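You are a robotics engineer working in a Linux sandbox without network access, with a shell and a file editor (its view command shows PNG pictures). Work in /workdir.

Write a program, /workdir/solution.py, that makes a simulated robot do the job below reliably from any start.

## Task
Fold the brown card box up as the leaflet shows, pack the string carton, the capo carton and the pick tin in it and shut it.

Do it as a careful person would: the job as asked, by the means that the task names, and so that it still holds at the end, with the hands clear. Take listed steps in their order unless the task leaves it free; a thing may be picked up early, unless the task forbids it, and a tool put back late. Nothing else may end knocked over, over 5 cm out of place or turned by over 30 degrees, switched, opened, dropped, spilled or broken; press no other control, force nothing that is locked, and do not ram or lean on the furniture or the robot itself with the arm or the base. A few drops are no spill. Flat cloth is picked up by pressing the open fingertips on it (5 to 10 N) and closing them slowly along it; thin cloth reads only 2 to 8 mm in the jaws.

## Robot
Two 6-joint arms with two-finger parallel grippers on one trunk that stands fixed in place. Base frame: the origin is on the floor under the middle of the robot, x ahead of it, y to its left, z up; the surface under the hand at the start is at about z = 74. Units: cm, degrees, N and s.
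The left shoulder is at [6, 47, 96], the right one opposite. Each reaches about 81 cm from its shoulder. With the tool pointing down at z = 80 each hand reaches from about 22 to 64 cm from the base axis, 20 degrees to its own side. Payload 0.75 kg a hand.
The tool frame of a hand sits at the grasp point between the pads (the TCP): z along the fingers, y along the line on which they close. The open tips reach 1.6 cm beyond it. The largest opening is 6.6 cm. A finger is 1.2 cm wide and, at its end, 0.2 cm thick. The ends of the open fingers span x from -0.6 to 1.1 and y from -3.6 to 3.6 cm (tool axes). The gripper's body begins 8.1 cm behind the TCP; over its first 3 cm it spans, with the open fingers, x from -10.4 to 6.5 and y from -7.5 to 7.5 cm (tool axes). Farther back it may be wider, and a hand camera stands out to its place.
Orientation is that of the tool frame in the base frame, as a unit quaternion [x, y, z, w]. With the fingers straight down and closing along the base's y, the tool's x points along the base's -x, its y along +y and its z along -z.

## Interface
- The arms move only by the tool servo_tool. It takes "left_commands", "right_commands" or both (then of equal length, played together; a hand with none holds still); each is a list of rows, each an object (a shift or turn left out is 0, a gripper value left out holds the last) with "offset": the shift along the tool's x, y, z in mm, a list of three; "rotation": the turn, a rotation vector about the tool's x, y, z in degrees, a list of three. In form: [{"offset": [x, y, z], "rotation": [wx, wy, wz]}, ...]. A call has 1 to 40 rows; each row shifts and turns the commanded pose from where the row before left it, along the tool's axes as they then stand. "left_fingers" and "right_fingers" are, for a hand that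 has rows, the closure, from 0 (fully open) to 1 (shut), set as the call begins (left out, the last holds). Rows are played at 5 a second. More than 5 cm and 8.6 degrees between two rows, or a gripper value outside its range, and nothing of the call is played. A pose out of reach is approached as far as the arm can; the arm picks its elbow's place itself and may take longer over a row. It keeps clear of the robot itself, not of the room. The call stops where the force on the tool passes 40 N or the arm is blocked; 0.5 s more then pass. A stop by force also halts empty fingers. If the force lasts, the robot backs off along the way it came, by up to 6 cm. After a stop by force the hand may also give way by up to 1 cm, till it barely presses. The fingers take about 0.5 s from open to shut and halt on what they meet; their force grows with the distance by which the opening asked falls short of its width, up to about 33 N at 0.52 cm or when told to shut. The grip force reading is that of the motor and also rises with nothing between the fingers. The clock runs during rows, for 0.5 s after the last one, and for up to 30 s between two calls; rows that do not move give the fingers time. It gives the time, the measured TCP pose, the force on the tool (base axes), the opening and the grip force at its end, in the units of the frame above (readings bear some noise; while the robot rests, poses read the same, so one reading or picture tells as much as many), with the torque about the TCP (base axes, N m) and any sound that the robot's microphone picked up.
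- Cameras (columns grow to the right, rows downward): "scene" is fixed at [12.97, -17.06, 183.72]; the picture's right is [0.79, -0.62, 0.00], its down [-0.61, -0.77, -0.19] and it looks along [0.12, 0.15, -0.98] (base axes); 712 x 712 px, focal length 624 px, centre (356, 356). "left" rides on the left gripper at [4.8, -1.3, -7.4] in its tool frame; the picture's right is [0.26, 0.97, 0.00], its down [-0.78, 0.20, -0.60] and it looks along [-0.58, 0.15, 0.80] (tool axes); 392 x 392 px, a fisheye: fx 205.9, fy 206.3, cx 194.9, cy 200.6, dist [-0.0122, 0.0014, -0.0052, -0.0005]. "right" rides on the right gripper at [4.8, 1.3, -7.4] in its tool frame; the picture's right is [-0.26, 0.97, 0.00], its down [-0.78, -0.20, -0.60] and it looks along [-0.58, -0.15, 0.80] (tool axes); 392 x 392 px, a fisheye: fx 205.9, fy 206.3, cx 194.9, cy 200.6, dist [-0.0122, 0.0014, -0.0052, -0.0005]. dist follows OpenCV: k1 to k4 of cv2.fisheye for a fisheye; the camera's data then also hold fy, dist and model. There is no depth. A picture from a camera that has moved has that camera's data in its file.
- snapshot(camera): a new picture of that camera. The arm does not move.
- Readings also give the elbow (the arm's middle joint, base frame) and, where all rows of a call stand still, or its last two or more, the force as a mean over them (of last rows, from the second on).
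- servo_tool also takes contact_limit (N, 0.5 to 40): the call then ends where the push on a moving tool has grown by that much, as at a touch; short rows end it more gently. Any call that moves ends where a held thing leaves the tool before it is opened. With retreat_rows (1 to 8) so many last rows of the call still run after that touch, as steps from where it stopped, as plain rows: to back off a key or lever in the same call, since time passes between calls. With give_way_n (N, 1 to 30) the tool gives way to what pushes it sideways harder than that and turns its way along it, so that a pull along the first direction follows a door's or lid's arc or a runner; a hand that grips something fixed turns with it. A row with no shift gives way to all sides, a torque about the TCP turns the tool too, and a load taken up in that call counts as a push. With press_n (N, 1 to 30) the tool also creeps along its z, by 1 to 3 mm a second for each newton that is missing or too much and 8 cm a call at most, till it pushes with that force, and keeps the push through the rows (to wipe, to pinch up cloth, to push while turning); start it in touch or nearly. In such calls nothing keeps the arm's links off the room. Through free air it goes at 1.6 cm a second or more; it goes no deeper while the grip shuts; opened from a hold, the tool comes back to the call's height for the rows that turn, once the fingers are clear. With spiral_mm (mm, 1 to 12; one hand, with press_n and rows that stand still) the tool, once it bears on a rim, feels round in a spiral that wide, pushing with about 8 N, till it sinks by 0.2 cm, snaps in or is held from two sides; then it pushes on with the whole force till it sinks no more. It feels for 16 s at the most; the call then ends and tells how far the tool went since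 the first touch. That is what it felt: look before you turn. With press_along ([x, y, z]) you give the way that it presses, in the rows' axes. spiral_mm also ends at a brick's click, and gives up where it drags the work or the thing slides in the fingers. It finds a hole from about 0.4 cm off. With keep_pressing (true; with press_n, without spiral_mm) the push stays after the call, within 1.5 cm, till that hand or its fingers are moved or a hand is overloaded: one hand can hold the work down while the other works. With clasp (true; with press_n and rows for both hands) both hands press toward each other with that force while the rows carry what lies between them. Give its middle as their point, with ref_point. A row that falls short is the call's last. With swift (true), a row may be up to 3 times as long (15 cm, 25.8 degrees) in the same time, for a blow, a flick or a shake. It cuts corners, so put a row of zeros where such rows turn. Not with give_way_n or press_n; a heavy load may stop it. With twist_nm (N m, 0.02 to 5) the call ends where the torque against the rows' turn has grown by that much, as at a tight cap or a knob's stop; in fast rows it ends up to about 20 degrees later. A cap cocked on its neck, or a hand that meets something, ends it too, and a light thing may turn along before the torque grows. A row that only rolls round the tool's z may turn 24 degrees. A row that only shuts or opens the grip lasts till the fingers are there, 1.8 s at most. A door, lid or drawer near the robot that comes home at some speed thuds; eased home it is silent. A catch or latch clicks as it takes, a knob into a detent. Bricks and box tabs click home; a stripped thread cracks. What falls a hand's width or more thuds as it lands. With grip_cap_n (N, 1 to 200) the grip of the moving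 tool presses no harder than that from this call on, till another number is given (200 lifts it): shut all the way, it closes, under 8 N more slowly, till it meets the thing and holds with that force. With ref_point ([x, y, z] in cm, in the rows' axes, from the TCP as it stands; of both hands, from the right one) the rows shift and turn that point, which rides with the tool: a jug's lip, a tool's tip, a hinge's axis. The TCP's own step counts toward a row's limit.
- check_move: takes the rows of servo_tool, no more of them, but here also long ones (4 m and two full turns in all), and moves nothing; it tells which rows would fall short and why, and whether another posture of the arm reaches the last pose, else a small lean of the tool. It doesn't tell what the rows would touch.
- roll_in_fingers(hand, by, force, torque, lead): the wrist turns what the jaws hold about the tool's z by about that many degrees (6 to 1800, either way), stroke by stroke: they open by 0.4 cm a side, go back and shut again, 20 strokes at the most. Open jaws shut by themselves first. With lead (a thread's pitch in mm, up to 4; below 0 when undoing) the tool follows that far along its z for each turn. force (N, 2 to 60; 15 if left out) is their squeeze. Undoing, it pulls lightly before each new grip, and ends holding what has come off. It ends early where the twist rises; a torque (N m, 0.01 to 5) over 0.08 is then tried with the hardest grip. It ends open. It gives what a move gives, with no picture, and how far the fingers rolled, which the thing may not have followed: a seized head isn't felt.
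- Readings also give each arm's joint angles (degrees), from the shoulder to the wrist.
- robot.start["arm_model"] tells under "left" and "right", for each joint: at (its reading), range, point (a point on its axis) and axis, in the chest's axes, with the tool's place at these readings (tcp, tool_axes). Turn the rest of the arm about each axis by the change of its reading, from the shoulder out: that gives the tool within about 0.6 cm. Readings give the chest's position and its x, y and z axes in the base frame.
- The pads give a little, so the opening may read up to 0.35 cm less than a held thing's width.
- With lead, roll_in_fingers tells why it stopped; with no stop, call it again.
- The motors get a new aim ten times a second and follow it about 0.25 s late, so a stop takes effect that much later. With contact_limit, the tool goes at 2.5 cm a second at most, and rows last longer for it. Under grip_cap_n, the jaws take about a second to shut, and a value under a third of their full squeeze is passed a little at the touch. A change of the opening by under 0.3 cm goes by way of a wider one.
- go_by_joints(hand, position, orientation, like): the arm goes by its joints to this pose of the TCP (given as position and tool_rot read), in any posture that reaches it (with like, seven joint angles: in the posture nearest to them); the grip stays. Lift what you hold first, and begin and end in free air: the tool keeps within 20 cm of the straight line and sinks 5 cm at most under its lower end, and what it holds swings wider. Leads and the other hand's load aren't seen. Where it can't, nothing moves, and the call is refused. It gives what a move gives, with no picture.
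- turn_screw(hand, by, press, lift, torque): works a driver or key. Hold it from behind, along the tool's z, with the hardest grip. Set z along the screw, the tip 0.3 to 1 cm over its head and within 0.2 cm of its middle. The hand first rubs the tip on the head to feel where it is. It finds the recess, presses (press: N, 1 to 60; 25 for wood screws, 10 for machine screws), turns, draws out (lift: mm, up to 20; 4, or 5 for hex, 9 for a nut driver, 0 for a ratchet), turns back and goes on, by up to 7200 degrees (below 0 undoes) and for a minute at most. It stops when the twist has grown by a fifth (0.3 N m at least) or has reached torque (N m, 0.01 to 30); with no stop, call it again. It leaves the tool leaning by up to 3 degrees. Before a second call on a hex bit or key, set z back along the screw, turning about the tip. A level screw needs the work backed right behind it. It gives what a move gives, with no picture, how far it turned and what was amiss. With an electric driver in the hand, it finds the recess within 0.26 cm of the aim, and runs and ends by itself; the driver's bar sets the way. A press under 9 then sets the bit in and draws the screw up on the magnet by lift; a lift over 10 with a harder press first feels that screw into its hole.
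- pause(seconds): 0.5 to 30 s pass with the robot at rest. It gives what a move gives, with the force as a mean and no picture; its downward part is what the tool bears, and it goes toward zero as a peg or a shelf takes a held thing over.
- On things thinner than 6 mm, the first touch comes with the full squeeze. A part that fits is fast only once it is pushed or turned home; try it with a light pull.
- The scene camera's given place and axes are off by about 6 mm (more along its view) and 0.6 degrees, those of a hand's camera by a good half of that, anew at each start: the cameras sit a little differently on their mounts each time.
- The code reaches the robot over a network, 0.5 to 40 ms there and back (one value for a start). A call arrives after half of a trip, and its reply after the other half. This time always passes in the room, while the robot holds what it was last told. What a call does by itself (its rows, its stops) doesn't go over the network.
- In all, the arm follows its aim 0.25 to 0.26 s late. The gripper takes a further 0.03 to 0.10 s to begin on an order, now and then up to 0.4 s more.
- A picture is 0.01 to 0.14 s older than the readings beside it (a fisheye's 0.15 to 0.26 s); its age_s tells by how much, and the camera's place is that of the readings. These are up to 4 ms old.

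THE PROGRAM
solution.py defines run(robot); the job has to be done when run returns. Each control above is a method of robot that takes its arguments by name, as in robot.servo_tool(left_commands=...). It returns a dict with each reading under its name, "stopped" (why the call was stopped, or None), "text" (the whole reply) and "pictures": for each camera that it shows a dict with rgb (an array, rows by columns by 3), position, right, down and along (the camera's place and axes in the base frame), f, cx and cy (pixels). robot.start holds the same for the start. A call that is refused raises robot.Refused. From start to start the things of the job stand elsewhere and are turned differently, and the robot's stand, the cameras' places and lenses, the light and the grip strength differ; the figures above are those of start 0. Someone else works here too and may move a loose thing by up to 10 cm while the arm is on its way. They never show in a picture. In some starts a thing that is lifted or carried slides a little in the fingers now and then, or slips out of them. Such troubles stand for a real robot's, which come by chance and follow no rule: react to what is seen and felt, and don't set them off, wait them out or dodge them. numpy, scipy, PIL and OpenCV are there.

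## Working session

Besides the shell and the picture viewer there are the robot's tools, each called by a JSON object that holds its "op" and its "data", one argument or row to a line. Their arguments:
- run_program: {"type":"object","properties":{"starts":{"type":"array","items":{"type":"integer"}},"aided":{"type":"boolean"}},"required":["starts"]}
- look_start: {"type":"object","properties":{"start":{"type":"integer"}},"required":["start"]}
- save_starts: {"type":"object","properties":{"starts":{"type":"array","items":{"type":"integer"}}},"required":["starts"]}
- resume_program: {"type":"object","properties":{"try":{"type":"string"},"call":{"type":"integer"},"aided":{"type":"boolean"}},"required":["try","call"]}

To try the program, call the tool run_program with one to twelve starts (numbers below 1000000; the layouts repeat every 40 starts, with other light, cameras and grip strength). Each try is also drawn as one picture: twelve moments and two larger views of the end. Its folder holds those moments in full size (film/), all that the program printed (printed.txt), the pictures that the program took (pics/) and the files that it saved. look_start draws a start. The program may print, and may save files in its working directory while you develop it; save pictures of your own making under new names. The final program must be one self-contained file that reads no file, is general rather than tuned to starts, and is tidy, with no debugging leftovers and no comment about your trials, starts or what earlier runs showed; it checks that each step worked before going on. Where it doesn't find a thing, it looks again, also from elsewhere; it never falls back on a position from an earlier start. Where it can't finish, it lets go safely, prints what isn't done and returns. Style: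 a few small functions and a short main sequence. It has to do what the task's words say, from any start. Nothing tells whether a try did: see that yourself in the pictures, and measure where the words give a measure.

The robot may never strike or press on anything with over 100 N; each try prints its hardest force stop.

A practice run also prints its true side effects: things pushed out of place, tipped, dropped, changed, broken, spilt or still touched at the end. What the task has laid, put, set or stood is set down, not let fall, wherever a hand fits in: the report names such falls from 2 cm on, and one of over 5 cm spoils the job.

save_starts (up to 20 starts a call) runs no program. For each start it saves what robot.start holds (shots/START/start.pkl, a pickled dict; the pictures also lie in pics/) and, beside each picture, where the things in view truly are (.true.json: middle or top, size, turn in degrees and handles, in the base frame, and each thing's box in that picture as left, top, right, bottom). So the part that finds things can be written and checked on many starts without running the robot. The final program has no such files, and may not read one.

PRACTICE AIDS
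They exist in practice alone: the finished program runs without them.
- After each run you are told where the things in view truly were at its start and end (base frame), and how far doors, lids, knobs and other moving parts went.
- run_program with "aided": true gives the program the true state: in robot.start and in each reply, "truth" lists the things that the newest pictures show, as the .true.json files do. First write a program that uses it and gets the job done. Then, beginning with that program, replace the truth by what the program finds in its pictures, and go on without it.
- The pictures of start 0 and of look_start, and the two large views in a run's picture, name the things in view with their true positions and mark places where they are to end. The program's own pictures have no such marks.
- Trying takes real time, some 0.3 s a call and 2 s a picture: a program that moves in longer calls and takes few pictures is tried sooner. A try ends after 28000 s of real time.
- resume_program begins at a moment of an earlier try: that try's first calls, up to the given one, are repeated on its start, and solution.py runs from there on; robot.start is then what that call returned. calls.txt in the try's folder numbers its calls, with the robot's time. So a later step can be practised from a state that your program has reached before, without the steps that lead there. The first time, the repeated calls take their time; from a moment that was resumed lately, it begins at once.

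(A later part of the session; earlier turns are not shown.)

{"op": "run_program", "data": {
  "starts": [18,4,24,15,14,2,13,31],
  "aided": true
}}

```text
start 18: the program ran to its end; ended at 1333 s after 670 calls; force stops 1, the hardest at 45 N; side effects: none; picture: runs/070_start18/film.png
truly, at the start (base frame, cm): brown card box middle [28.3, 1.9, 74.1], turned -177.0 degrees; string carton middle [27.0, -51.3, 74.8], turned -141.0 degrees; brown card box inside top [28.3, 1.7, 74.3], turned -177.0 degrees; capo carton middle [48.4, -31.4, 74.8], turned 41.0 degrees; pick tin middle [35.8, 31.8, 74.8], turned 112.0 degrees; brown card box lid flap middle [30.0, -30.6, 74.1], turned to 0.0 degrees (shut 90.0, open 0.0); brown card box left lid wing middle [40.7, -20.0, 74.1], turned to 0.0 degrees (shut 90.0, open 0.0); brown card box lid middle [29.4, -20.2, 74.1], turned to 0.0 degrees (shut 90.0, open 0.0); brown card box left back ear middle [41.2, -8.7, 74.1], turned to 0.0 degrees (shut 90.0, open 0.0); brown card box right lid wing middle [18.2, -21.2, 74.1], turned to 0.0 degrees (shut 90.0, open 0.0); brown card box back wall middle [28.9, -9.4, 74.1], turned to -0.0 degrees (shut 90.0, open 0.0); brown card box front wall middle [27.7, 13.2, 74.1], turned to -0.0 degrees (shut 90.0, open 0.0); brown card box wall top middle [27.5, 16.2, 74.1], turned to -0.0 degrees (shut 90.0, open 0.0); brown card box right side middle [16.0, 1.2, 74.1], turned to 0.0 degrees (shut 90.0, open 0.0); brown card box left side middle [40.6, 2.5, 74.1], turned to 0.0 degrees (shut 90.0, open 0.0); brown card box inner wall middle [27.4, 19.1, 74.1], turned to -0.0 degrees (shut 90.0, open 0.0)
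truly, at the end (base frame, cm): brown card box middle [37.9, 1.5, 74.1], turned -172.0 degrees; brown card box inside top [37.9, 1.3, 74.3], turned -172.0 degrees; brown card box wall top middle [36.7, 9.7, 79.5], turned to 77.7 degrees (shut 90.0, open 0.0); brown card box right back ear middle [32.5, -7.7, 76.8], turned to 89.8 degrees (shut 90.0, open 0.0); brown card box front wall middle [36.7, 10.1, 76.8], turned to 89.6 degrees (shut 90.0, open 0.0); brown card box inner wall middle [36.8, 9.4, 77.0], turned to 101.3 degrees (shut 90.0, open 0.0); brown card box lid flap middle [36.8, 8.9, 76.9], turned to 86.3 degrees (shut 90.0, open 0.0); brown card box back wall middle [39.2, -7.2, 76.8], turned to 87.7 degrees (shut 90.0, open 0.0); brown card box right lid wing middle [28.9, -0.3, 77.2], turned to 89.7 degrees (shut 90.0, open 0.0); brown card box lid middle [38.0, 0.8, 79.3], turned to 93.6 degrees (shut 90.0, open 0.0); brown card box right side middle [28.4, 0.1, 76.8], turned to 89.6 degrees (shut 90.0, open 0.0); brown card box left side middle [47.5, 2.9, 76.8], turned to 89.5 degrees (shut 90.0, open 0.0)
truly, parts that move: brown card box lid flap turns from 90 (shut) to 0 (open) degrees: 0 at the start, 0 to 119.1 on the way, 86.3 at the end; brown card box left lid wing turns from 90 (shut) to 0 (open) degrees: 0 at the start, 0 to 161.4 on the way, 94.4 at the end; brown card box lid turns from 90 (shut) to 0 (open) degrees: 0 at the start, -0.6 to 93.6 on the way, 93.6 at the end; brown card box left back ear turns from 90 (shut) to 0 (open) degrees: 0 at the start, -27.9 to 154.4 on the way, 91.2 at the end; brown card box right lid wing turns from 90 (shut) to 0 (open) degrees: 0 at the start, 0 to 158.7 on the way, 89.7 at the end; brown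 card box back wall turns from 90 (shut) to 0 (open) degrees: -0 at the start, -2 to 90.5 on the way, 87.7 at the end; brown card box front wall turns from 90 (shut) to 0 (open) degrees: -0 at the start, -0.4 to 90.5 on the way, 89.6 at the end; brown card box wall top turns from 90 (shut) to 0 (open) degrees: -0 at the start, -1.1 to 80.5 on the way, 77.7 at the end

start 4: the program ran to its end; ended at 1258 s after 632 calls; force stops 0; side effects: none; picture: runs/070_start4/film.png
truly, at the start (base frame, cm): brown card box middle [41.9, 7.6, 74.1], turned 169.0 degrees; string carton middle [50.8, -34.4, 74.8], turned -110.0 degrees; brown card box inside top [41.9, 7.4, 74.3], turned 169.0 degrees; capo carton middle [67.0, -21.2, 74.8], turned -67.0 degrees; pick tin middle [33.1, 35.5, 74.8], turned 122.0 degrees; brown card box lid middle [37.8, -14.2, 74.1], turned to 0.0 degrees (shut 90.0, open 0.0); brown card box right lid wing middle [26.6, -12.4, 74.1], turned to 0.0 degrees (shut 90.0, open 0.0); brown card box lid flap middle [35.8, -24.3, 74.1], turned to 0.0 degrees (shut 90.0, open 0.0); brown card box back wall middle [39.8, -3.5, 74.1], turned to -0.0 degrees (shut 90.0, open 0.0); brown card box right back ear middle [27.7, -1.2, 74.1], turned to 0.0 degrees (shut 90.0, open 0.0); brown card box left lid wing middle [48.8, -16.6, 74.1], turned to 0.0 degrees (shut 90.0, open 0.0); brown card box right side middle [29.8, 9.9, 74.1], turned to 0.0 degrees (shut 90.0, open 0.0); brown card box left back ear middle [51.9, -5.8, 74.1], turned to 0.0 degrees (shut 90.0, open 0.0); brown card box right front ear middle [32.0, 21.0, 74.1], turned to -0.0 degrees (shut 90.0, open 0.0); brown card box front wall middle [44.1, 18.7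, 74.1], turned to -0.0 degrees (shut 90.0, open 0.0); brown card box wall top middle [44.6, 21.6, 74.1], turned to -0.0 degrees (shut 90.0, open 0.0)
truly, at the end (base frame, cm): brown card box middle [37.9, 1.7, 74.1], turned -175.0 degrees; brown card box inside top [37.9, 1.5, 74.3], turned -175.0 degrees; brown card box wall top middle [37.1, 10.0, 79.5], turned to 79.3 degrees (shut 90.0, open 0.0); brown card box front wall middle [37.1, 10.3, 76.8], turned to 89.6 degrees (shut 90.0, open 0.0); brown card box inner wall middle [37.2, 9.6, 77.0], turned to 99.8 degrees (shut 90.0, open 0.0); brown card box lid flap middle [37.2, 9.2, 76.9], turned to 86.5 degrees (shut 90.0, open 0.0); brown card box right back ear middle [32.0, -7.2, 76.8], turned to 90.2 degrees (shut 90.0, open 0.0); brown card box back wall middle [38.7, -7.1, 76.8], turned to 87.7 degrees (shut 90.0, open 0.0); brown card box lid middle [38.0, 1.0, 79.3], turned to 93.3 degrees (shut 90.0, open 0.0); brown card box right lid wing middle [28.8, 0.4, 77.2], turned to 89.7 degrees (shut 90.0, open 0.0); brown card box right side middle [28.3, 0.8, 76.8], turned to 89.7 degrees (shut 90.0, open 0.0); brown card box left side middle [47.5, 2.6, 76.8], turned to 89.7 degrees (shut 90.0, open 0.0); leaflet middle [68.7, 9.6, 87.3], turned -95.0 degrees
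truly, parts that move: brown card box lid turns from 90 (shut) to 0 (open) degrees: 0 at the start, -0.9 to 93.3 on the way, 93.3 at the end; brown card box right lid wing turns from 90 (shut) to 0 (open) degrees: 0 at the start, 0 to 157.9 on the way, 89.7 at the end; brown card box lid flap turns from 90 (shut) to 0 (open) degrees: 0 at the start, 0 to 124.5 on the way, 86.5 at the end; brown card box back wall turns from 90 (shut) to 0 (open) degrees: -0 at the start, -1.8 to 90.6 on the way, 87.7 at the end; brown card box right back ear turns from 90 (shut) to 0 (open) degrees: 0 at the start, -48.5 to 155.8 on the way, 90.2 at the end; brown card box left lid wing turns from 90 (shut) to 0 (open) degrees: 0 at the start, 0 to 163.2 on the way, 92.6 at the end; brown card box right side turns from 90 (shut) to 0 (open) degrees: 0 at the start, 0 to 151.9 on the way, 89.7 at the end; brown card box left back ear turns from 90 (shut) to 0 (open) degrees: 0 at the start, -30.2 to 154.9 on the way, 90.3 at the end

start 24: the program ran to its end; ended at 1462 s after 742 calls; force stops 0; side effects: none; picture: runs/070_start24/film.png
truly, at the start (base frame, cm): brown card box middle [42.4, 11.0, 74.1], turned 163.0 degrees; string carton middle [45.9, -46.4, 74.8], turned 69.0 degrees; brown card box inside top [42.3, 10.8, 74.3], turned 163.0 degrees; capo carton middle [24.8, -44.6, 74.8], turned 77.0 degrees; pick tin middle [35.9, 42.7, 74.8], turned 127.0 degrees; brown card box right side middle [30.6, 14.6, 74.1], turned to 0.0 degrees (shut 90.0, open 0.0); brown card box right back ear middle [27.3, 3.9, 74.1], turned to 0.0 degrees (shut 90.0, open 0.0); brown card box back wall middle [39.0, 0.1, 74.1], turned to -0.0 degrees (shut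 90.0, open 0.0); brown card box lid flap middle [32.8, -20.1, 74.1], turned to 0.0 degrees (shut 90.0, open 0.0); brown card box right front ear middle [34.0, 25.4, 74.1], turned to -0.0 degrees (shut 90.0, open 0.0); brown card box front wall middle [45.7, 21.8, 74.1], turned to -0.0 degrees (shut 90.0, open 0.0); brown card box lid middle [35.8, -10.2, 74.1], turned to 0.0 degrees (shut 90.0, open 0.0); brown card box right lid wing middle [25.0, -7.2, 74.1], turned to 0.0 degrees (shut 90.0, open 0.0); brown card box wall top middle [46.6, 24.6, 74.1], turned to -0.0 degrees (shut 90.0, open 0.0); brown card box left lid wing middle [46.5, -13.8, 74.1], turned to 0.0 degrees (shut 90.0, open 0.0); brown card box left side middle [54.1, 7.3, 74.1], turned to 0.0 degrees (shut 90.0, open 0.0)
truly, at the end (base frame, cm): brown card box middle [41.4, -0.5, 74.1], turned -173.0 degrees; string carton middle [38.2, -3.6, 75.1], turned 97.0 degrees; brown card box inside top [41.4, -0.7, 74.3], turned -173.0 degrees; capo carton middle [45.4, -3.0, 75.1], turned 97.0 degrees; pick tin middle [43.3, 4.3, 75.1], turned 44.0 degrees; brown card box lid flap middle [42.5, -9.1, 94.8], turned to -82.7 degrees (shut 90.0, open 0.0); brown card box right lid wing middle [33.1, -8.8, 85.7], turned to 88.1 degrees (shut 90.0, open 0.0); brown card box lid middle [42.6, -9.7, 86.1], turned to 56.3 degrees (shut 90.0, open 0.0); brown card box right back ear middle [35.8, -9.7, 76.8], turned to 88.4 degrees (shut 90.0, open 0.0); brown card box wall top middle [40.4, 7.8, 79.5], turned to 77.7 degrees (shut 90.0, open 0.0); brown card box back wall middle [42.7, -10.7, 76.3], turned to 52.2 degrees (shut 90.0, open 0.0); brown card box front wall middle [40.3, 8.1, 76.8], turned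 to 89.6 degrees (shut 90.0, open 0.0); brown card box inner wall middle [40.4, 7.4, 77.0], turned to 101.4 degrees (shut 90.0, open 0.0); brown card box left lid wing middle [51.4, -6.5, 85.7], turned to 89.8 degrees (shut 90.0, open 0.0); brown card box right side middle [31.8, -1.7, 76.8], turned to 89.7 degrees (shut 90.0, open 0.0); brown card box left back ear middle [49.1, -8.0, 76.8], turned to 88.9 degrees (shut 90.0, open 0.0)
truly, parts that move: brown card box right side turns from 90 (shut) to 0 (open) degrees: 0 at the start, 0 to 151.1 on the way, 89.7 at the end; brown card box right back ear turns from 90 (shut) to 0 (open) degrees: 0 at the start, -45 to 155.9 on the way, 88.4 at the end; brown card box back wall turns from 90 (shut) to 0 (open) degrees: -0 at the start, -1.3 to 90.6 on the way, 52.2 at the end; brown card box lid flap turns from 90 (shut) to 0 (open) degrees: 0 at the start, -140 to 123.1 on the way, -82.7 at the end; brown card box right front ear turns from 90 (shut) to 0 (open) degrees: -0 at the start, -45 to 151.5 on the way, 89.6 at the end; brown card box front wall turns from 90 (shut) to 0 (open) degrees: -0 at the start, -1.8 to 90.5 on the way, 89.6 at the end; brown card box lid turns from 90 (shut) to 0 (open) degrees: 0 at the start, -0.2 to 95.1 on the way, 56.3 at the end; brown card box right lid wing turns from 90 (shut) to 0 (open) degrees: 0 at the start, 0 to 165.3 on the way, 88.1 at the end

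start 15: the program ran to its end; ended at 1144 s after 552 calls; force stops 0; side effects: none; picture: runs/070_start15/film.png
truly, at the start (base frame, cm): brown card box middle [30.8, 11.9, 74.1], turned 175.0 degrees; string carton middle [30.9, -48.1, 74.8], turned 170.0 degrees; brown card box inside top [30.8, 11.7, 74.3], turned 175.0 degrees; capo carton middle [41.5, -27.8, 74.8], turned 50.0 degrees; pick tin middle [33.8, 45.8, 74.8], turned 54.0 degrees; brown card box lid middle [28.9, -10.2, 74.1], turned to 0.0 degrees (shut 90.0, open 0.0); brown card box left lid wing middle [40.1, -11.5, 74.1], turned to 0.0 degrees (shut 90.0, open 0.0); brown card box front wall middle [31.7, 23.1, 74.1], turned to -0.0 degrees (shut 90.0, open 0.0); brown card box lid flap middle [28.1, -20.5, 74.1], turned to 0.0 degrees (shut 90.0, open 0.0); brown card box wall top middle [32.0, 26.1, 74.1], turned to -0.0 degrees (shut 90.0, open 0.0); brown card box left front ear middle [44.0, 22.0, 74.1], turned to -0.0 degrees (shut 90.0, open 0.0); brown card box inner wall middle [32.2, 29.1, 74.1], turned to -0.0 degrees (shut 90.0, open 0.0); brown card box back wall middle [29.8, 0.6, 74.1], turned to -0.0 degrees (shut 90.0, open 0.0); brown card box left side middle [43.1, 10.8, 74.1], turned to 0.0 degrees (shut 90.0, open 0.0); brown card box left back ear middle [42.1, -0.4, 74.1], turned to 0.0 degrees (shut 90.0, open 0.0); brown card box right lid wing middle [17.7, -9.6, 74.1], turned to 0.0 degrees (shut 90.0, open 0.0)
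truly, at the end (base frame, cm): brown card box inside top [38.0, 1.6, 74.3], turned -175.0 degrees; brown card box wall top middle [37.3, 10.1, 79.5], turned to 78.9 degrees (shut 90.0, open 0.0); brown card box front wall middle [37.2, 10.4, 76.8], turned to 89.6 degrees (shut 90.0, open 0.0); brown card box inner wall middle [37.3, 9.7, 77.0], turned to 100.2 degrees (shut 90.0, open 0.0); brown card box lid flap middle [37.3, 9.2, 76.8], turned to 86.0 degrees (shut 90.0, open 0.0); brown card box back wall middle [38.7, -7.0, 76.8], turned to 87.7 degrees (shut 90.0, open 0.0); brown card box lid middle [38.0, 1.0, 79.2], turned to 93.8 degrees (shut 90.0, open 0.0); brown card box right side middle [28.4, 0.9, 76.8], turned to 90.2 degrees (shut 90.0, open 0.0); brown card box right lid wing middle [28.8, 0.5, 77.2], turned to 89.6 degrees (shut 90.0, open 0.0); brown card box left side middle [47.6, 2.5, 76.8], turned to 89.6 degrees (shut 90.0, open 0.0); leaflet middle [64.1, -3.6, 87.3], turned -86.0 degrees
truly, parts that move: brown card box lid turns from 90 (shut) to 0 (open) degrees: 0 at the start, -0.2 to 93.8 on the way, 93.8 at the end; brown card box left lid wing turns from 90 (shut) to 0 (open) degrees: 0 at the start, 0 to 162.1 on the way, 92.1 at the end; brown card box front wall turns from 90 (shut) to 0 (open) degrees: -0 at the start, -0.5 to 90.5 on the way, 89.6 at the end; brown card box lid flap turns from 90 (shut) to 0 (open) degrees: 0 at the start, 0 to 123 on the way, 86 at the end; brown card box wall top turns from 90 (shut) to 0 (open) degrees: -0 at the start, -0.7 to 81.7 on the way, 78.9 at the end; brown card box left front ear turns from 90 (shut) to 0 (open) degrees: -0 at the start, -27.9 to 148.7 on the way, 90.1 at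 the end; brown card box inner wall turns from 90 (shut) to 0 (open) degrees: -0 at the start, -0.1 to 130.1 on the way, 100.2 at the end; brown card box back wall turns from 90 (shut) to 0 (open) degrees: -0 at the start, -1.9 to 90.6 on the way, 87.7 at the end

start 14: the program ran to its end; ended at 1312 s after 632 calls; force stops 0; side effects: none; picture: runs/070_start14/film.png
truly, at the start (base frame, cm): brown card box middle [35.9, -5.9, 74.1], turned -12.0 degrees; string carton middle [45.7, -42.0, 74.8], turned -5.0 degrees; brown card box inside top [35.9, -5.7, 74.3], turned -12.0 degrees; capo carton middle [44.6, -32.0, 74.8], turned 171.0 degrees; pick tin middle [24.2, 37.5, 74.8], turned 167.0 degrees; brown card box back wall middle [38.3, 5.2, 74.1], turned to -0.0 degrees (shut 90.0, open 0.0); brown card box left back ear middle [26.2, 7.7, 74.1], turned to 0.0 degrees (shut 90.0, open 0.0); brown card box right front ear middle [45.6, -19.4, 74.1], turned to -0.0 degrees (shut 90.0, open 0.0); brown card box left side middle [23.9, -3.3, 74.1], turned to 0.0 degrees (shut 90.0, open 0.0); brown card box lid middle [40.5, 15.8, 74.1], turned to 0.0 degrees (shut 90.0, open 0.0); brown card box inner wall middle [32.3, -22.7, 74.1], turned to -0.0 degrees (shut 90.0, open 0.0); brown card box right back ear middle [50.3, 2.6, 74.1], turned to 0.0 degrees (shut 90.0, open 0.0); brown card box wall top middle [32.9, -19.9, 74.1], turned to -0.0 degrees (shut 90.0, open 0.0); brown card box right side middle [48.0, -8.4, 74.1], turned to 0.0 degrees (shut 90.0, open 0.0); brown card box left lid wing middle [29.5, 18.5, 74.1], turned to 0.0 degrees (shut 90.0, open 0.0); brown card box front wall middle [33.6, -16.9, 74.1],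 turned to -0.0 degrees (shut 90.0, open 0.0)
truly, at the end (base frame, cm): brown card box middle [37.5, -2.2, 74.1], turned -4.0 degrees; string carton middle [33.5, -3.8, 75.1], turned 87.0 degrees; brown card box inside top [37.5, -2.1, 74.3], turned -4.0 degrees; capo carton middle [40.7, -4.8, 75.1], turned -94.0 degrees; pick tin middle [40.2, 2.6, 75.1], turned 73.0 degrees; brown card box wall top middle [36.9, -10.6, 79.5], turned to 78.9 degrees (shut 90.0, open 0.0); brown card box left front ear middle [30.2, -10.1, 76.8], turned to 89.6 degrees (shut 90.0, open 0.0); brown card box front wall middle [36.9, -10.9, 76.8], turned to 89.6 degrees (shut 90.0, open 0.0); brown card box inner wall middle [37.0, -10.2, 77.0], turned to 100.2 degrees (shut 90.0, open 0.0); brown card box lid flap middle [37.0, -9.7, 77.1], turned to 86.9 degrees (shut 90.0, open 0.0); brown card box left back ear middle [31.3, 6.5, 76.8], turned to 89.7 degrees (shut 90.0, open 0.0); brown card box back wall middle [38.1, 6.5, 76.8], turned to 87.7 degrees (shut 90.0, open 0.0); brown card box lid middle [37.5, -1.5, 79.4], turned to 92.9 degrees (shut 90.0, open 0.0); brown card box right back ear middle [44.8, 5.7, 76.8], turned to 89.5 degrees (shut 90.0, open 0.0); brown card box left lid wing middle [28.3, -1.2, 77.3], turned to 90.0 degrees (shut 90.0, open 0.0); brown card box left side middle [27.8, -1.6, 76.8], turned to 89.6 degrees (shut 90.0, open 0.0)
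truly, parts that move: brown card box back wall turns from 90 (shut) to 0 (open) degrees: -0 at the start, -2 to 90.5 on the way, 87.7 at the end; brown card box left back ear turns from 90 (shut) to 0 (open) degrees: 0 at the start, -52.4 to 155.4 on the way, 89.7 at the end; brown card box right front ear turns from 90 (shut) to 0 (open) degrees: -0 at the start, -31.1 to 151.7 on the way, 90.8 at the end; brown card box left side turns from 90 (shut) to 0 (open) degrees: 0 at the start, 0 to 153 on the way, 89.6 at the end; brown card box lid turns from 90 (shut) to 0 (open) degrees: 0 at the start, -0.8 to 92.9 on the way, 92.9 at the end; brown card box inner wall turns from 90 (shut) to 0 (open) degrees: -0 at the start, -0 to 133 on the way, 100.2 at the end; brown card box right back ear turns from 90 (shut) to 0 (open) degrees: 0 at the start, -31.1 to 153.4 on the way, 89.5 at the end; brown card box wall top turns from 90 (shut) to 0 (open) degrees: -0 at the start, -0.7 to 82.2 on the way, 78.9 at the end

start 2: the program ran to its end; ended at 1174 s after 564 calls; force stops 0; side effects: none; picture: runs/070_start2/film.png
truly, at the start (base frame, cm): brown card box middle [43.7, -1.6, 74.1], turned -170.0 degrees; string carton middle [66.7, -38.9, 74.8], turned 163.0 degrees; brown card box inside top [43.8, -1.7, 74.3], turned -170.0 degrees; capo carton middle [38.4, -46.3, 74.8], turned -89.0 degrees; pick tin middle [47.9, 29.0, 74.8], turned 5.0 degrees; brown card box right lid wing middle [36.7, -25.7, 74.1], turned to 0.0 degrees (shut 90.0, open 0.0); brown card box lid flap middle [49.6, -33.5, 74.1], turned to 0.0 degrees (shut 90.0, open 0.0); brown card box lid middle [47.7, -23.3, 74.1], turned to 0.0 degrees (shut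 90.0, open 0.0); brown card box right front ear middle [29.6, 7.3, 74.1], turned to -0.0 degrees (shut 90.0, open 0.0); brown card box front wall middle [41.7, 9.6, 74.1], turned to -0.0 degrees (shut 90.0, open 0.0); brown card box wall top middle [41.2, 12.5, 74.1], turned to -0.0 degrees (shut 90.0, open 0.0); brown card box inner wall middle [40.6, 15.4, 74.1], turned to -0.0 degrees (shut 90.0, open 0.0); brown card box right back ear middle [33.6, -14.9, 74.1], turned to 0.0 degrees (shut 90.0, open 0.0); brown card box right side middle [31.6, -3.8, 74.1], turned to 0.0 degrees (shut 90.0, open 0.0); brown card box back wall middle [45.8, -12.7, 74.1], turned to -0.0 degrees (shut 90.0, open 0.0); brown card box left lid wing middle [58.8, -21.7, 74.1], turned to 0.0 degrees (shut 90.0, open 0.0)
truly, at the end (base frame, cm): brown card box middle [38.3, 2.4, 74.1], turned -175.0 degrees; brown card box inside top [38.3, 2.2, 74.3], turned -175.0 degrees; brown card box wall top middle [37.6, 10.7, 79.5], turned to 78.6 degrees (shut 90.0, open 0.0); brown card box front wall middle [37.5, 11.0, 76.8], turned to 89.6 degrees (shut 90.0, open 0.0); brown card box inner wall middle [37.6, 10.3, 77.0], turned to 100.5 degrees (shut 90.0, open 0.0); brown card box lid flap middle [37.6, 9.9, 76.8], turned to 86.2 degrees (shut 90.0, open 0.0); brown card box right back ear middle [32.3, -6.5, 76.8], turned to 90.1 degrees (shut 90.0, open 0.0); brown card box back wall middle [39.1, -6.3, 76.8], turned to 87.8 degrees (shut 90.0, open 0.0); brown card box lid middle [38.4, 1.7, 79.3], turned to 93.6 degrees (shut 90.0, open 0.0); brown card box right side middle [28.7, 1.5, 76.8], turned to 89.6 degrees (shut 90.0, open 0.0); brown card box right lid wing middle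 [29.2, 1.2, 77.2], turned to 90.3 degrees (shut 90.0, open 0.0); brown card box left side middle [47.9, 3.3, 76.8], turned to 89.6 degrees (shut 90.0, open 0.0)
truly, parts that move: brown card box right lid wing turns from 90 (shut) to 0 (open) degrees: 0 at the start, 0 to 162.8 on the way, 90.3 at the end; brown card box lid flap turns from 90 (shut) to 0 (open) degrees: 0 at the start, 0 to 122.8 on the way, 86.2 at the end; brown card box lid turns from 90 (shut) to 0 (open) degrees: 0 at the start, -1 to 93.6 on the way, 93.6 at the end; brown card box right front ear turns from 90 (shut) to 0 (open) degrees: -0 at the start, -48.7 to 151.6 on the way, 89.6 at the end; brown card box front wall turns from 90 (shut) to 0 (open) degrees: -0 at the start, -0.2 to 90.6 on the way, 89.6 at the end; brown card box wall top turns from 90 (shut) to 0 (open) degrees: -0 at the start, -0.8 to 80.9 on the way, 78.6 at the end; brown card box inner wall turns from 90 (shut) to 0 (open) degrees: -0 at the start, -0.4 to 128.9 on the way, 100.5 at the end; brown card box right back ear turns from 90 (shut) to 0 (open) degrees: 0 at the start, -48.6 to 155.3 on the way, 90.1 at the end

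start 13: the program ran to its end; ended at 1113 s after 552 calls; force stops 4, the hardest at 50 N; side effects: order box front is still touched; picture: runs/070_start13/film.png
truly, at the start (base frame, cm): brown card box middle [33.8, 1.0, 74.1], turned 178.0 degrees; string carton middle [34.3, -49.1, 74.8], turned 157.0 degrees; brown card box inside top [33.8, 0.8, 74.3], turned 178.0 degrees; capo carton middle [60.5, -40.9, 74.8], turned -138.0 degrees; pick tin middle [40.4, 28.0, 74.8], turned 102.0 degrees; brown card box front wall middle [34.3, 12.3, 74.1], turned to -0.0 degrees (shut 90.0, open 0.0); brown card box wall top middle [34.4, 15.3, 74.1], turned to -0.0 degrees (shut 90.0, open 0.0); brown card box left side middle [46.1, 0.5, 74.1], turned to 0.0 degrees (shut 90.0, open 0.0); brown card box left front ear middle [46.6, 11.7, 74.1], turned to -0.0 degrees (shut 90.0, open 0.0); brown card box inner wall middle [34.6, 18.2, 74.1], turned to -0.0 degrees (shut 90.0, open 0.0); brown card box right side middle [21.5, 1.5, 74.1], turned to 0.0 degrees (shut 90.0, open 0.0); brown card box right front ear middle [22.0, 12.8, 74.1], turned to -0.0 degrees (shut 90.0, open 0.0); brown card box back wall middle [33.3, -10.3, 74.1], turned to -0.0 degrees (shut 90.0, open 0.0); brown card box lid middle [32.8, -21.1, 74.1], turned to 0.0 degrees (shut 90.0, open 0.0); leaflet middle [61.1, -4.8, 87.3], turned -93.0 degrees; brown card box left back ear middle [45.6, -10.8, 74.1], turned to 0.0 degrees (shut 90.0, open 0.0)
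truly, at the end (base frame, cm): brown card box middle [27.2, 5.3, 74.1], turned 180.0 degrees; string carton middle [23.9, 2.9, 75.1], turned -89.0 degrees; brown card box inside top [27.2, 5.2, 74.3], turned 180.0 degrees; capo carton middle [60.8, -40.5, 74.8], turned -137.0 degrees; brown card box lid flap middle [27.1, -25.9, 76.2], turned to 64.8 degrees (shut 90.0, open 0.0); brown card box wall top middle [27.2, 13.7, 79.5], turned to 89.9 degrees (shut 90.0, open 0.0); leaflet middle [41.8, 25.9, 79.4], turned -117.0 degrees; brown card box left lid wing middle [36.2, -17.1, 76.2], turned to 95.2 degrees (shut 90.0, open 0.0); brown card box front wall middle [27.2, 14.0, 76.8], turned to 89.5 degrees (shut 90.0, open 0.0); brown card box inner wall middle [27.2, 13.3, 76.8], turned to 89.3 degrees (shut 90.0, open 0.0); brown card box lid middle [27.1, -16.8, 74.2], turned to -0.1 degrees (shut 90.0, open 0.0); brown card box right lid wing middle [18.1, -17.1, 76.2], turned to 94.4 degrees (shut 90.0, open 0.0); brown card box left side middle [36.8, 5.3, 76.8], turned to 91.4 degrees (shut 90.0, open 0.0); brown card box left back ear middle [33.8, -3.1, 76.7], turned to 88.1 degrees (shut 90.0, open 0.0); brown card box back wall middle [27.2, -6.0, 74.2], turned to 0.1 degrees (shut 90.0, open 0.0); brown card box right side middle [17.6, 5.4, 76.8], turned to 90.7 degrees (shut 90.0, open 0.0)
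truly, parts that move: brown card box front wall turns from 90 (shut) to 0 (open) degrees: -0 at the start, -1.8 to 90.5 on the way, 89.5 at the end; brown card box wall top turns from 90 (shut) to 0 (open) degrees: -0 at the start, -0.4 to 90.3 on the way, 89.9 at the end; brown card box left side turns from 90 (shut) to 0 (open) degrees: 0 at the start, 0 to 147.2 on the way, 91.4 at the end; brown card box left front ear turns from 90 (shut) to 0 (open) degrees: -0 at the start, -29 to 152.3 on the way, 89.6 at the end; brown card box inner wall turns from 90 (shut) to 0 (open) degrees: -0 at the start, -0 to 133 on the way, 89.3 at the end; brown card box right side turns from 90 (shut) to 0 (open) degrees: 0 at the start, 0 to 153.1 on the way, 90.7 at the end; brown card box right front ear turns from 90 (shut) to 0 (open) degrees: -0 at the start, -52.8 to 152.2 on the way, 89.6 at the end; brown card box back wall turns from 90 (shut) to 0 (open) degrees: -0 at the start, -2 to 0.1 on the way, 0.1 at the end

start 31: the program ran to its end; ended at 1273 s after 637 calls; force stops 0; side effects: none; picture: runs/070_start31/film.png
truly, at the start (base frame, cm): brown card box middle [36.9, 18.9, 74.1], turned -161.0 degrees; string carton middle [37.1, -27.7, 74.8], turned 122.0 degrees; brown card box inside top [37.0, 18.8, 74.3], turned -161.0 degrees; capo carton middle [55.6, -34.3, 74.8], turned -76.0 degrees; pick tin middle [48.2, 48.0, 74.8], turned 33.0 degrees; brown card box right lid wing middle [33.8, -6.0, 74.1], turned to 0.0 degrees (shut 90.0, open 0.0); brown card box lid middle [44.3, -2.0, 74.1], turned to 0.0 degrees (shut 90.0, open 0.0); brown card box right back ear middle [29.1, 4.2, 74.1], turned to 0.0 degrees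 (shut 90.0, open 0.0); brown card box lid flap middle [47.7, -11.7, 74.1], turned to 0.0 degrees (shut 90.0, open 0.0); brown card box front wall middle [33.2, 29.6, 74.1], turned to -0.0 degrees (shut 90.0, open 0.0); brown card box left side middle [48.6, 23.0, 74.1], turned to 0.0 degrees (shut 90.0, open 0.0); brown card box back wall middle [40.7, 8.2, 74.1], turned to -0.0 degrees (shut 90.0, open 0.0); brown card box right side middle [25.3, 14.8, 74.1], turned to 0.0 degrees (shut 90.0, open 0.0); brown card box wall top middle [32.2, 32.4, 74.1], turned to -0.0 degrees (shut 90.0, open 0.0); brown card box left front ear middle [44.8, 33.6, 74.1], turned to -0.0 degrees (shut 90.0, open 0.0); brown card box inner wall middle [31.2, 35.2, 74.1], turned to -0.0 degrees (shut 90.0, open 0.0)
truly, at the end (base frame, cm): brown card box middle [37.2, 2.4, 74.1], turned -176.0 degrees; brown card box inside top [37.3, 2.2, 74.3], turned -176.0 degrees; brown card box wall top middle [36.6, 10.7, 79.6], turned to 73.0 degrees (shut 90.0, open 0.0); brown card box front wall middle [36.6, 11.0, 76.8], turned to 89.7 degrees (shut 90.0, open 0.0); brown card box inner wall middle [36.6, 10.3, 77.0], turned to 105.9 degrees (shut 90.0, open 0.0); brown card box lid flap middle [36.7, 9.9, 77.0], turned to 86.6 degrees (shut 90.0, open 0.0); brown card box right back ear middle [31.1, -6.4, 76.8], turned to 89.9 degrees (shut 90.0, open 0.0); brown card box back wall middle [37.9, -6.4, 76.8], turned to 87.7 degrees (shut 90.0, open 0.0); brown card box lid middle [37.3, 1.7, 79.3], turned to 93.2 degrees (shut 90.0, open 0.0); brown card box right lid wing middle [28.1, 1.3, 77.2], turned to 90.5 degrees (shut 90.0, open 0.0); brown card box right side middle [27.6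, 1.7, 76.8], turned to 89.6 degrees (shut 90.0, open 0.0); brown card box left side middle [46.9, 3.1, 76.8], turned to 89.5 degrees (shut 90.0, open 0.0)
truly, parts that move: brown card box right lid wing turns from 90 (shut) to 0 (open) degrees: 0 at the start, 0 to 161.5 on the way, 90.5 at the end; brown card box lid turns from 90 (shut) to 0 (open) degrees: 0 at the start, -0.9 to 93.2 on the way, 93.2 at the end; brown card box right back ear turns from 90 (shut) to 0 (open) degrees: 0 at the start, -47.9 to 155.7 on the way, 89.9 at the end; brown card box lid flap turns from 90 (shut) to 0 (open) degrees: 0 at the start, 0 to 123.1 on the way, 86.6 at the end; brown card box front wall turns from 90 (shut) to 0 (open) degrees: -0 at the start, -0.3 to 90.5 on the way, 89.7 at the end; brown card box left side turns from 90 (shut) to 0 (open) degrees: 0 at the start, 0 to 146.4 on the way, 89.5 at the end; brown card box back wall turns from 90 (shut) to 0 (open) degrees: -0 at the start, -1.8 to 90.5 on the way, 87.7 at the end; brown card box right side turns from 90 (shut) to 0 (open) degrees: 0 at the start, 0 to 151.8 on the way, 89.6 at the end
```

```bash
cd /workdir; ./B 8
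```

```text
== runs/070_start13
0@50/t103 1@71/t139 2@127/t251 3@176/t348 4@207/t426 5@236/t500 
239 LOOK look_at_front:1131 n=382 err[-0.34  0.02 -0.25] front 0.4/-0.5 top -0.0/0.2 inner 0.0/0.2 
263 LOOK look_at_front:1131 n=227 err[-0.37  0.02 -0.03] front 35.8/36.8 top 3.2/1.4 inner 17.8/16.7 
  ! 296 heard: click, click
306 LOOK look_at_front:1131 n=334 err[-0.38  0.08 -0.34] front 87.0/89.6 top 80.0/79.4 inner 100.0/99.6 
6@306/t655 7@349/t756 
  ! 387 left hand out of reach, (row 3: joint 2 at its end (1 is at the shoulder); short by 0.8 cm and 1.0 degrees)
8@401/t866 9@435/t939 10@457/t974 
  SNAG 487 Snag('something is in the way of the capo carton') ['pack:922', 'put:857', 'expect:31']
  ! 498 stopped in row 12 (left hand): the force on the tool passed its limit at 50 N (the readings are from after the stop); the commanded pose is now the measured one
  SNAG 498 Snag('stopped in row 12 (left hand): the force on the tool passed its limit at 50 N (the readings are from after the stop); the commanded pose is now  ['pack:915', 'shift_box:796', 'slide_box:776']
  ! 512 stopped in row 12 (left hand): the force on the tool passed its limit at 44 N (the readings are from after the stop); the commanded pose is now the measured one
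  SNAG 512 Snag('stopped in row 12 (left hand): the force on the tool passed its limit at 44 N (the readings are from after the stop); the commanded pose is now  ['pack:915', 'shift_box:796', 'slide_box:776']
  ! 526 stopped in row 12 (left hand): the force on the tool passed its limit at 42 N (the readings are from after the stop); the commanded pose is now the measured one
  SNAG 526 Snag('stopped in row 12 (left hand): the force on the tool passed its limit at 42 N (the readings are from after the stop); the commanded pose is now  ['pack:915', 'shift_box:796', 'slide_box:776']
  ! 540 stopped in row 12 (left hand): the force on the tool passed its limit at 43 N (the readings are from after the stop); the commanded pose is now the measured one
  SNAG 540 Snag('stopped in row 12 (left hand): the force on the tool passed its limit at 43 N (the readings are from after the stop); the commanded pose is now  ['pack:915', 'shift_box:796', 'slide_box:776']
UNFINISHED stopped in row 12 (left hand): the force on the tool passed its limit at 43 N (the readings are from after the stop); the commanded pose is now the measured one
END front=90 top=90 fs=91 ffe=90 inner=100 ns=91 nfe=90 fbe=88 flap=65 fw=95 nw=94 nbe=89
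== runs/070_start14
0@52/t106 1@77/t153 2@140/t280 3@201/t411 4@234/t492 5@262/t565 
265 LOOK look_at_front:1131 n=450 err[0.1  0.31 0.23] front 0.7/-0.4 top -0.5/0.1 inner -0.5/0.2 
292 LOOK look_at_front:1131 n=444 err[0.03 0.24 0.13] front 35.1/34.4 top 0.1/1.4 inner 18.5/18.4 
  ! 326 heard: click, click
336 LOOK look_at_front:1131 n=429 err[0.03 0.26 0.48] front 89.2/89.5 top 80.0/80.5 inner 100.0/98.7 
6@336/t713 7@381/t820 
  SNAG 439 Snag("the near wing can't be lifted") ['fold_up:1022', 'prise:983']
8@479/t1009 9@511/t1082 10@528/t1111 11@549/t1141 12@575/t1180 13@603/t1254 
603 LOOK shut_lid:1287 n=356 err[0.04 0.24 0.09] back 47.4/43.2 lid 18.4/24.1 
631 LOOK shut_lid:1294 n=424 err[0.02 0.2  0.4 ] back 86.9/87.7 lid 90.5/92.9 
14@631/t1308 
END back=88 nbe=90 ffe=91 ns=90 lid=93 inner=100 fbe=90 top=79 fs=90 nw=90 front=90 flap=87 fw=95 nfe=90
== runs/070_start15
0@50/t101 1@69/t134 2@118/t220 3@182/t352 4@212/t429 5@242/t504 
245 LOOK look_at_front:1131 n=525 err[ 0.33 -0.01  0.33] front 1.0/0.0 top -0.0/-0.1 inner 0.0/0.1 
270 LOOK look_at_front:1131 n=457 err[0.3  0.   0.72] front 36.9/35.9 top -0.4/1.4 inner 17.9/17.5 
  ! 300 heard: click, click
310 LOOK look_at_front:1131 n=470 err[ 0.36 -0.03  0.12] front 87.5/89.6 top 79.9/80.3 inner 100.0/98.8 
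6@310/t648 7@354/t749 8@405/t850 9@436/t919 10@453/t951 11@476/t987 12@496/t1016 13@523/t1087 
523 LOOK shut_lid:1287 n=510 err[ 0.32 -0.15  0.42] back 42.6/43.8 lid 26.8/24.7 
551 LOOK shut_lid:1294 n=559 err[ 0.25 -0.06  0.04] back 88.2/87.7 lid 92.0/93.8 
14@551/t1140 
END lid=94 fw=92 front=90 flap=86 top=79 ffe=90 inner=100 back=88 fs=89 fbe=90 nw=90 nfe=90 ns=90 nbe=90
== runs/070_start18
0@50/t103 1@72/t138 
  SNAG 132 Snag("the far side can't be lifted") ['fold_up:1022', 'prise:983']
2@184/t333 3@230/t430 4@261/t509 5@295/t589 
298 LOOK look_at_front:1131 n=417 err[ 0.34 -0.35 -0.37] front 1.1/0.0 top -0.1/-0.2 inner -0.1/0.2 
324 LOOK look_at_front:1131 n=254 err[ 0.47 -0.35 -1.26] front 33.5/33.9 top 0.7/1.4 inner 22.3/17.5 
  ! 357 heard: click, click
365 LOOK look_at_front:1131 n=344 err[ 0.34 -0.45 -0.28] front 87.0/89.6 top 80.0/79.0 inner 100.0/100.0 
6@365/t732 7@411/t834 
  ! 440 stopped in row 1 (right hand): the force on the tool passed its limit at 45 N (the readings are from after the stop); the commanded pose is now the measured one
  SNAG 440 Snag('stopped in row 1 (right hand): the force on the tool passed its limit at 45 N (the readings are from after the stop); the commanded pose is now  ['fold_up:1022', 'prise:975', 'move:287']
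  ! 470 left hand out of reach, (row 3: joint 2 at its end (1 is at the shoulder); short by 0.6 cm and 1.0 degrees)
8@483/t970 
  ! 507 left hand out of reach, (row 3: joint 2 at its end (1 is at the shoulder); short by 0.8 cm and 1.0 degrees)
9@519/t1040 10@553/t1088 11@574/t1122 12@590/t1148 
  SNAG 617 Snag("the lid doesn't stay up") ['raise_lid:1251', 'expect:31']
13@641/t1275 
641 LOOK shut_lid:1287 n=357 err[ 0.31 -0.46 -0.81] back 36.1/45.3 lid 49.7/26.8 
669 LOOK shut_lid:1294 n=450 err[ 0.35 -0.48 -0.68] back 87.9/87.7 lid 91.2/93.6 
14@669/t1330 
END flap=86 fw=94 lid=94 fbe=91 nw=90 back=88 front=90 top=78 ns=90 fs=90 inner=101 ffe=90 nfe=90 nbe=90
== runs/070_start2
0@50/t100 1@66/t129 2@129/t241 3@189/t371 4@220/t446 5@253/t521 
256 LOOK look_at_front:1131 n=485 err[ 0.07 -0.12 -0.24] front -0.4/0.0 top -0.1/-0.1 inner -0.1/0.1 
283 LOOK look_at_front:1131 n=446 err[ 0.14 -0.1  -0.39] front 34.5/36.0 top 3.3/1.4 inner 18.0/17.3 
  ! 315 heard: click, click
325 LOOK look_at_front:1131 n=455 err[ 0.12 -0.05  0.38] front 89.1/89.6 top 79.6/79.5 inner 100.0/99.6 
6@325/t667 7@367/t754 8@416/t863 9@450/t946 10@475/t990 11@493/t1021 12@509/t1046 13@535/t1116 
535 LOOK shut_lid:1287 n=506 err[ 0.05 -0.12  0.12] back 40.6/43.8 lid 29.0/25.3 
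563 LOOK shut_lid:1294 n=516 err[ 0.07 -0.01  0.11] back 86.0/87.8 lid 94.2/93.6 
14@563/t1171 
END nw=90 flap=86 lid=94 nfe=90 front=90 top=79 inner=100 nbe=90 ns=90 back=88 fw=94 fbe=90 ffe=91 fs=89
== runs/070_start24
0@50/t104 1@52/t104 2@123/t229 3@186/t361 4@218/t440 5@251/t517 
254 LOOK look_at_front:1131 n=464 err[ 0.37 -0.41  0.08] front 0.3/0.0 top 0.0/-0.2 inner 0.0/0.2 
281 LOOK look_at_front:1131 n=422 err[ 0.38 -0.43 -0.45] front 25.6/25.1 top -0.3/1.4 inner 29.4/29.4 
  ! 310 heard: click, click
318 LOOK look_at_front:1131 n=407 err[ 0.37 -0.43 -0.78] front 87.9/89.6 top 79.9/79.8 inner 100.0/99.3 
6@318/t659 7@364/t757 8@428/t892 9@464/t970 10@482/t1000 11@507/t1041 12@526/t1069 13@555/t1141 
555 LOOK shut_lid:1287 n=510 err[ 0.32 -0.45 -0.76] back 44.9/43.9 lid 25.2/25.9 
583 LOOK shut_lid:1294 n=519 err[ 0.33 -0.46 -0.01] back 50.9/49.2 lid 51.9/53.8 
  SNAG 583 Snag("the lid doesn't stay shut") ['shut_lid:1295', 'expect:31']
593 LOOK shut_lid:1287 n=506 err[ 0.33 -0.46 -0.  ] back 50.9/49.2 lid 51.9/53.8 
621 LOOK shut_lid:1294 n=501 err[ 0.39 -0.47  0.02] back 52.9/52.0 lid 54.1/56.2 
  SNAG 621 Snag("the lid doesn't stay shut") ['shut_lid:1295', 'expect:31']
631 LOOK shut_lid:1287 n=507 err[ 0.38 -0.47  0.04] back 52.8/52.0 lid 54.3/56.2 
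657 LOOK shut_lid:1294 n=501 err[ 0.26 -0.48 -0.81] back 53.5/51.9 lid 52.9/56.2 
  SNAG 657 Snag("the lid doesn't stay shut") ['shut_lid:1295', 'expect:31']
667 LOOK shut_lid:1287 n=507 err[ 0.25 -0.46 -0.82] back 53.2/51.9 lid 53.2/56.2 
695 LOOK shut_lid:1294 n=498 err[ 0.27 -0.51  0.05] back 54.0/52.3 lid 52.3/56.3 
  SNAG 695 Snag("the lid doesn't stay shut") ['shut_lid:1295', 'expect:31']
705 LOOK shut_lid:1287 n=503 err[ 0.27 -0.42  0.06] back 52.9/52.3 lid 53.4/56.3 
733 LOOK shut_lid:1294 n=497 err[ 0.31 -0.49 -0.33] back 53.4/52.2 lid 53.2/56.3 
  SNAG 733 Snag("the lid doesn't stay shut") ['shut_lid:1295', 'expect:31']
UNFINISHED the lid doesn't stay shut
END ns=90 nbe=88 back=52 flap=-83 nfe=90 front=90 lid=56 nw=88 top=78 fw=90 fs=90 inner=101 ffe=91 fbe=89
== runs/070_start31
0@48/t97 1@71/t131 2@131/t244 3@181/t344 4@211/t421 5@244/t499 
247 LOOK look_at_front:1131 n=428 err[0.18 0.25 0.47] front 0.3/0.0 top 0.2/-0.1 inner 0.2/0.1 
271 LOOK look_at_front:1131 n=358 err[0.17 0.52 1.03] front 45.0/35.5 top 0.0/1.4 inner 2.1/16.4 
  ! 298 left hand out of reach, (row 1: the arm would meet the other arm; short by 0.6 cm and 1.0 degrees)
  ! 301 heard: click, click
  ! 302 right hand out of reach, (row 4: the arm would meet the other arm; short by 0.8 cm and 1.0 degrees)
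  SNAG 302 Snag('a pose is out of reach') ['close_front:1198', 'press_tabs_home:1171', 'rise:329']
315 LOOK look_at_front:1131 n=367 err[0.25 0.3  0.6 ] front 87.9/89.6 top 80.0/79.6 inner 100.0/99.5 
349 LOOK look_at_front:1131 n=366 err[0.17 0.36 1.35] front 88.9/89.7 top 80.0/73.8 inner 100.0/105.1 
6@349/t707 7@417/t839 8@468/t949 
  ! 489 left hand out of reach, (row 4: joint 2 at its end (1 is at the shoulder); short by 0.9 cm and 1.0 degrees)
9@500/t1023 10@521/t1054 11@539/t1084 
  SNAG 550 Snag("the pick tin isn't in the hand") ['pack:919', '__enter__:141', 'carrying:866']
12@582/t1144 13@608/t1216 
608 LOOK shut_lid:1287 n=419 err[0.14 0.3  0.79] back 59.8/44.2 lid 0.2/26.5 
636 LOOK shut_lid:1294 n=508 err[0.19 0.28 0.96] back 87.2/87.7 lid 89.2/93.2 
14@636/t1271 
END nw=90 lid=93 nbe=90 flap=87 front=90 fs=90 back=88 ns=90 top=73 ffe=90 inner=106 nfe=90 fbe=90 fw=93
== runs/070_start4
0@50/t102 1@67/t136 2@115/t227 3@179/t354 4@212/t431 5@246/t505 
249 LOOK look_at_front:1131 n=466 err[-0.11 -0.22 -0.11] front 0.1/-0.4 top 0.2/0.1 inner 0.3/0.2 
277 LOOK look_at_front:1131 n=434 err[-0.12 -0.21 -0.62] front 31.6/32.2 top -0.2/1.4 inner 24.1/20.1 
  ! 309 heard: click, click
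319 LOOK look_at_front:1131 n=441 err[-0.13 -0.22 -0.51] front 88.2/89.5 top 79.4/80.7 inner 100.0/98.4 
6@319/t654 7@367/t760 8@418/t862 9@455/t942 10@480/t981 
  SNAG 497 Snag("the capo carton isn't in the hand") ['pack:919', '__enter__:141', 'carrying:866']
11@540/t1077 12@573/t1125 13@603/t1198 
603 LOOK shut_lid:1287 n=552 err[-0.09 -0.14 -0.66] back 43.4/43.2 lid 23.6/23.5 
631 LOOK shut_lid:1294 n=537 err[-0.12 -0.29  0.07] back 88.0/87.7 lid 93.7/93.3 
14@631/t1254 
END lid=93 nw=90 flap=86 back=88 nbe=90 fw=93 ns=90 fbe=90 nfe=90 front=90 top=79 inner=100 fs=89 ffe=90
```

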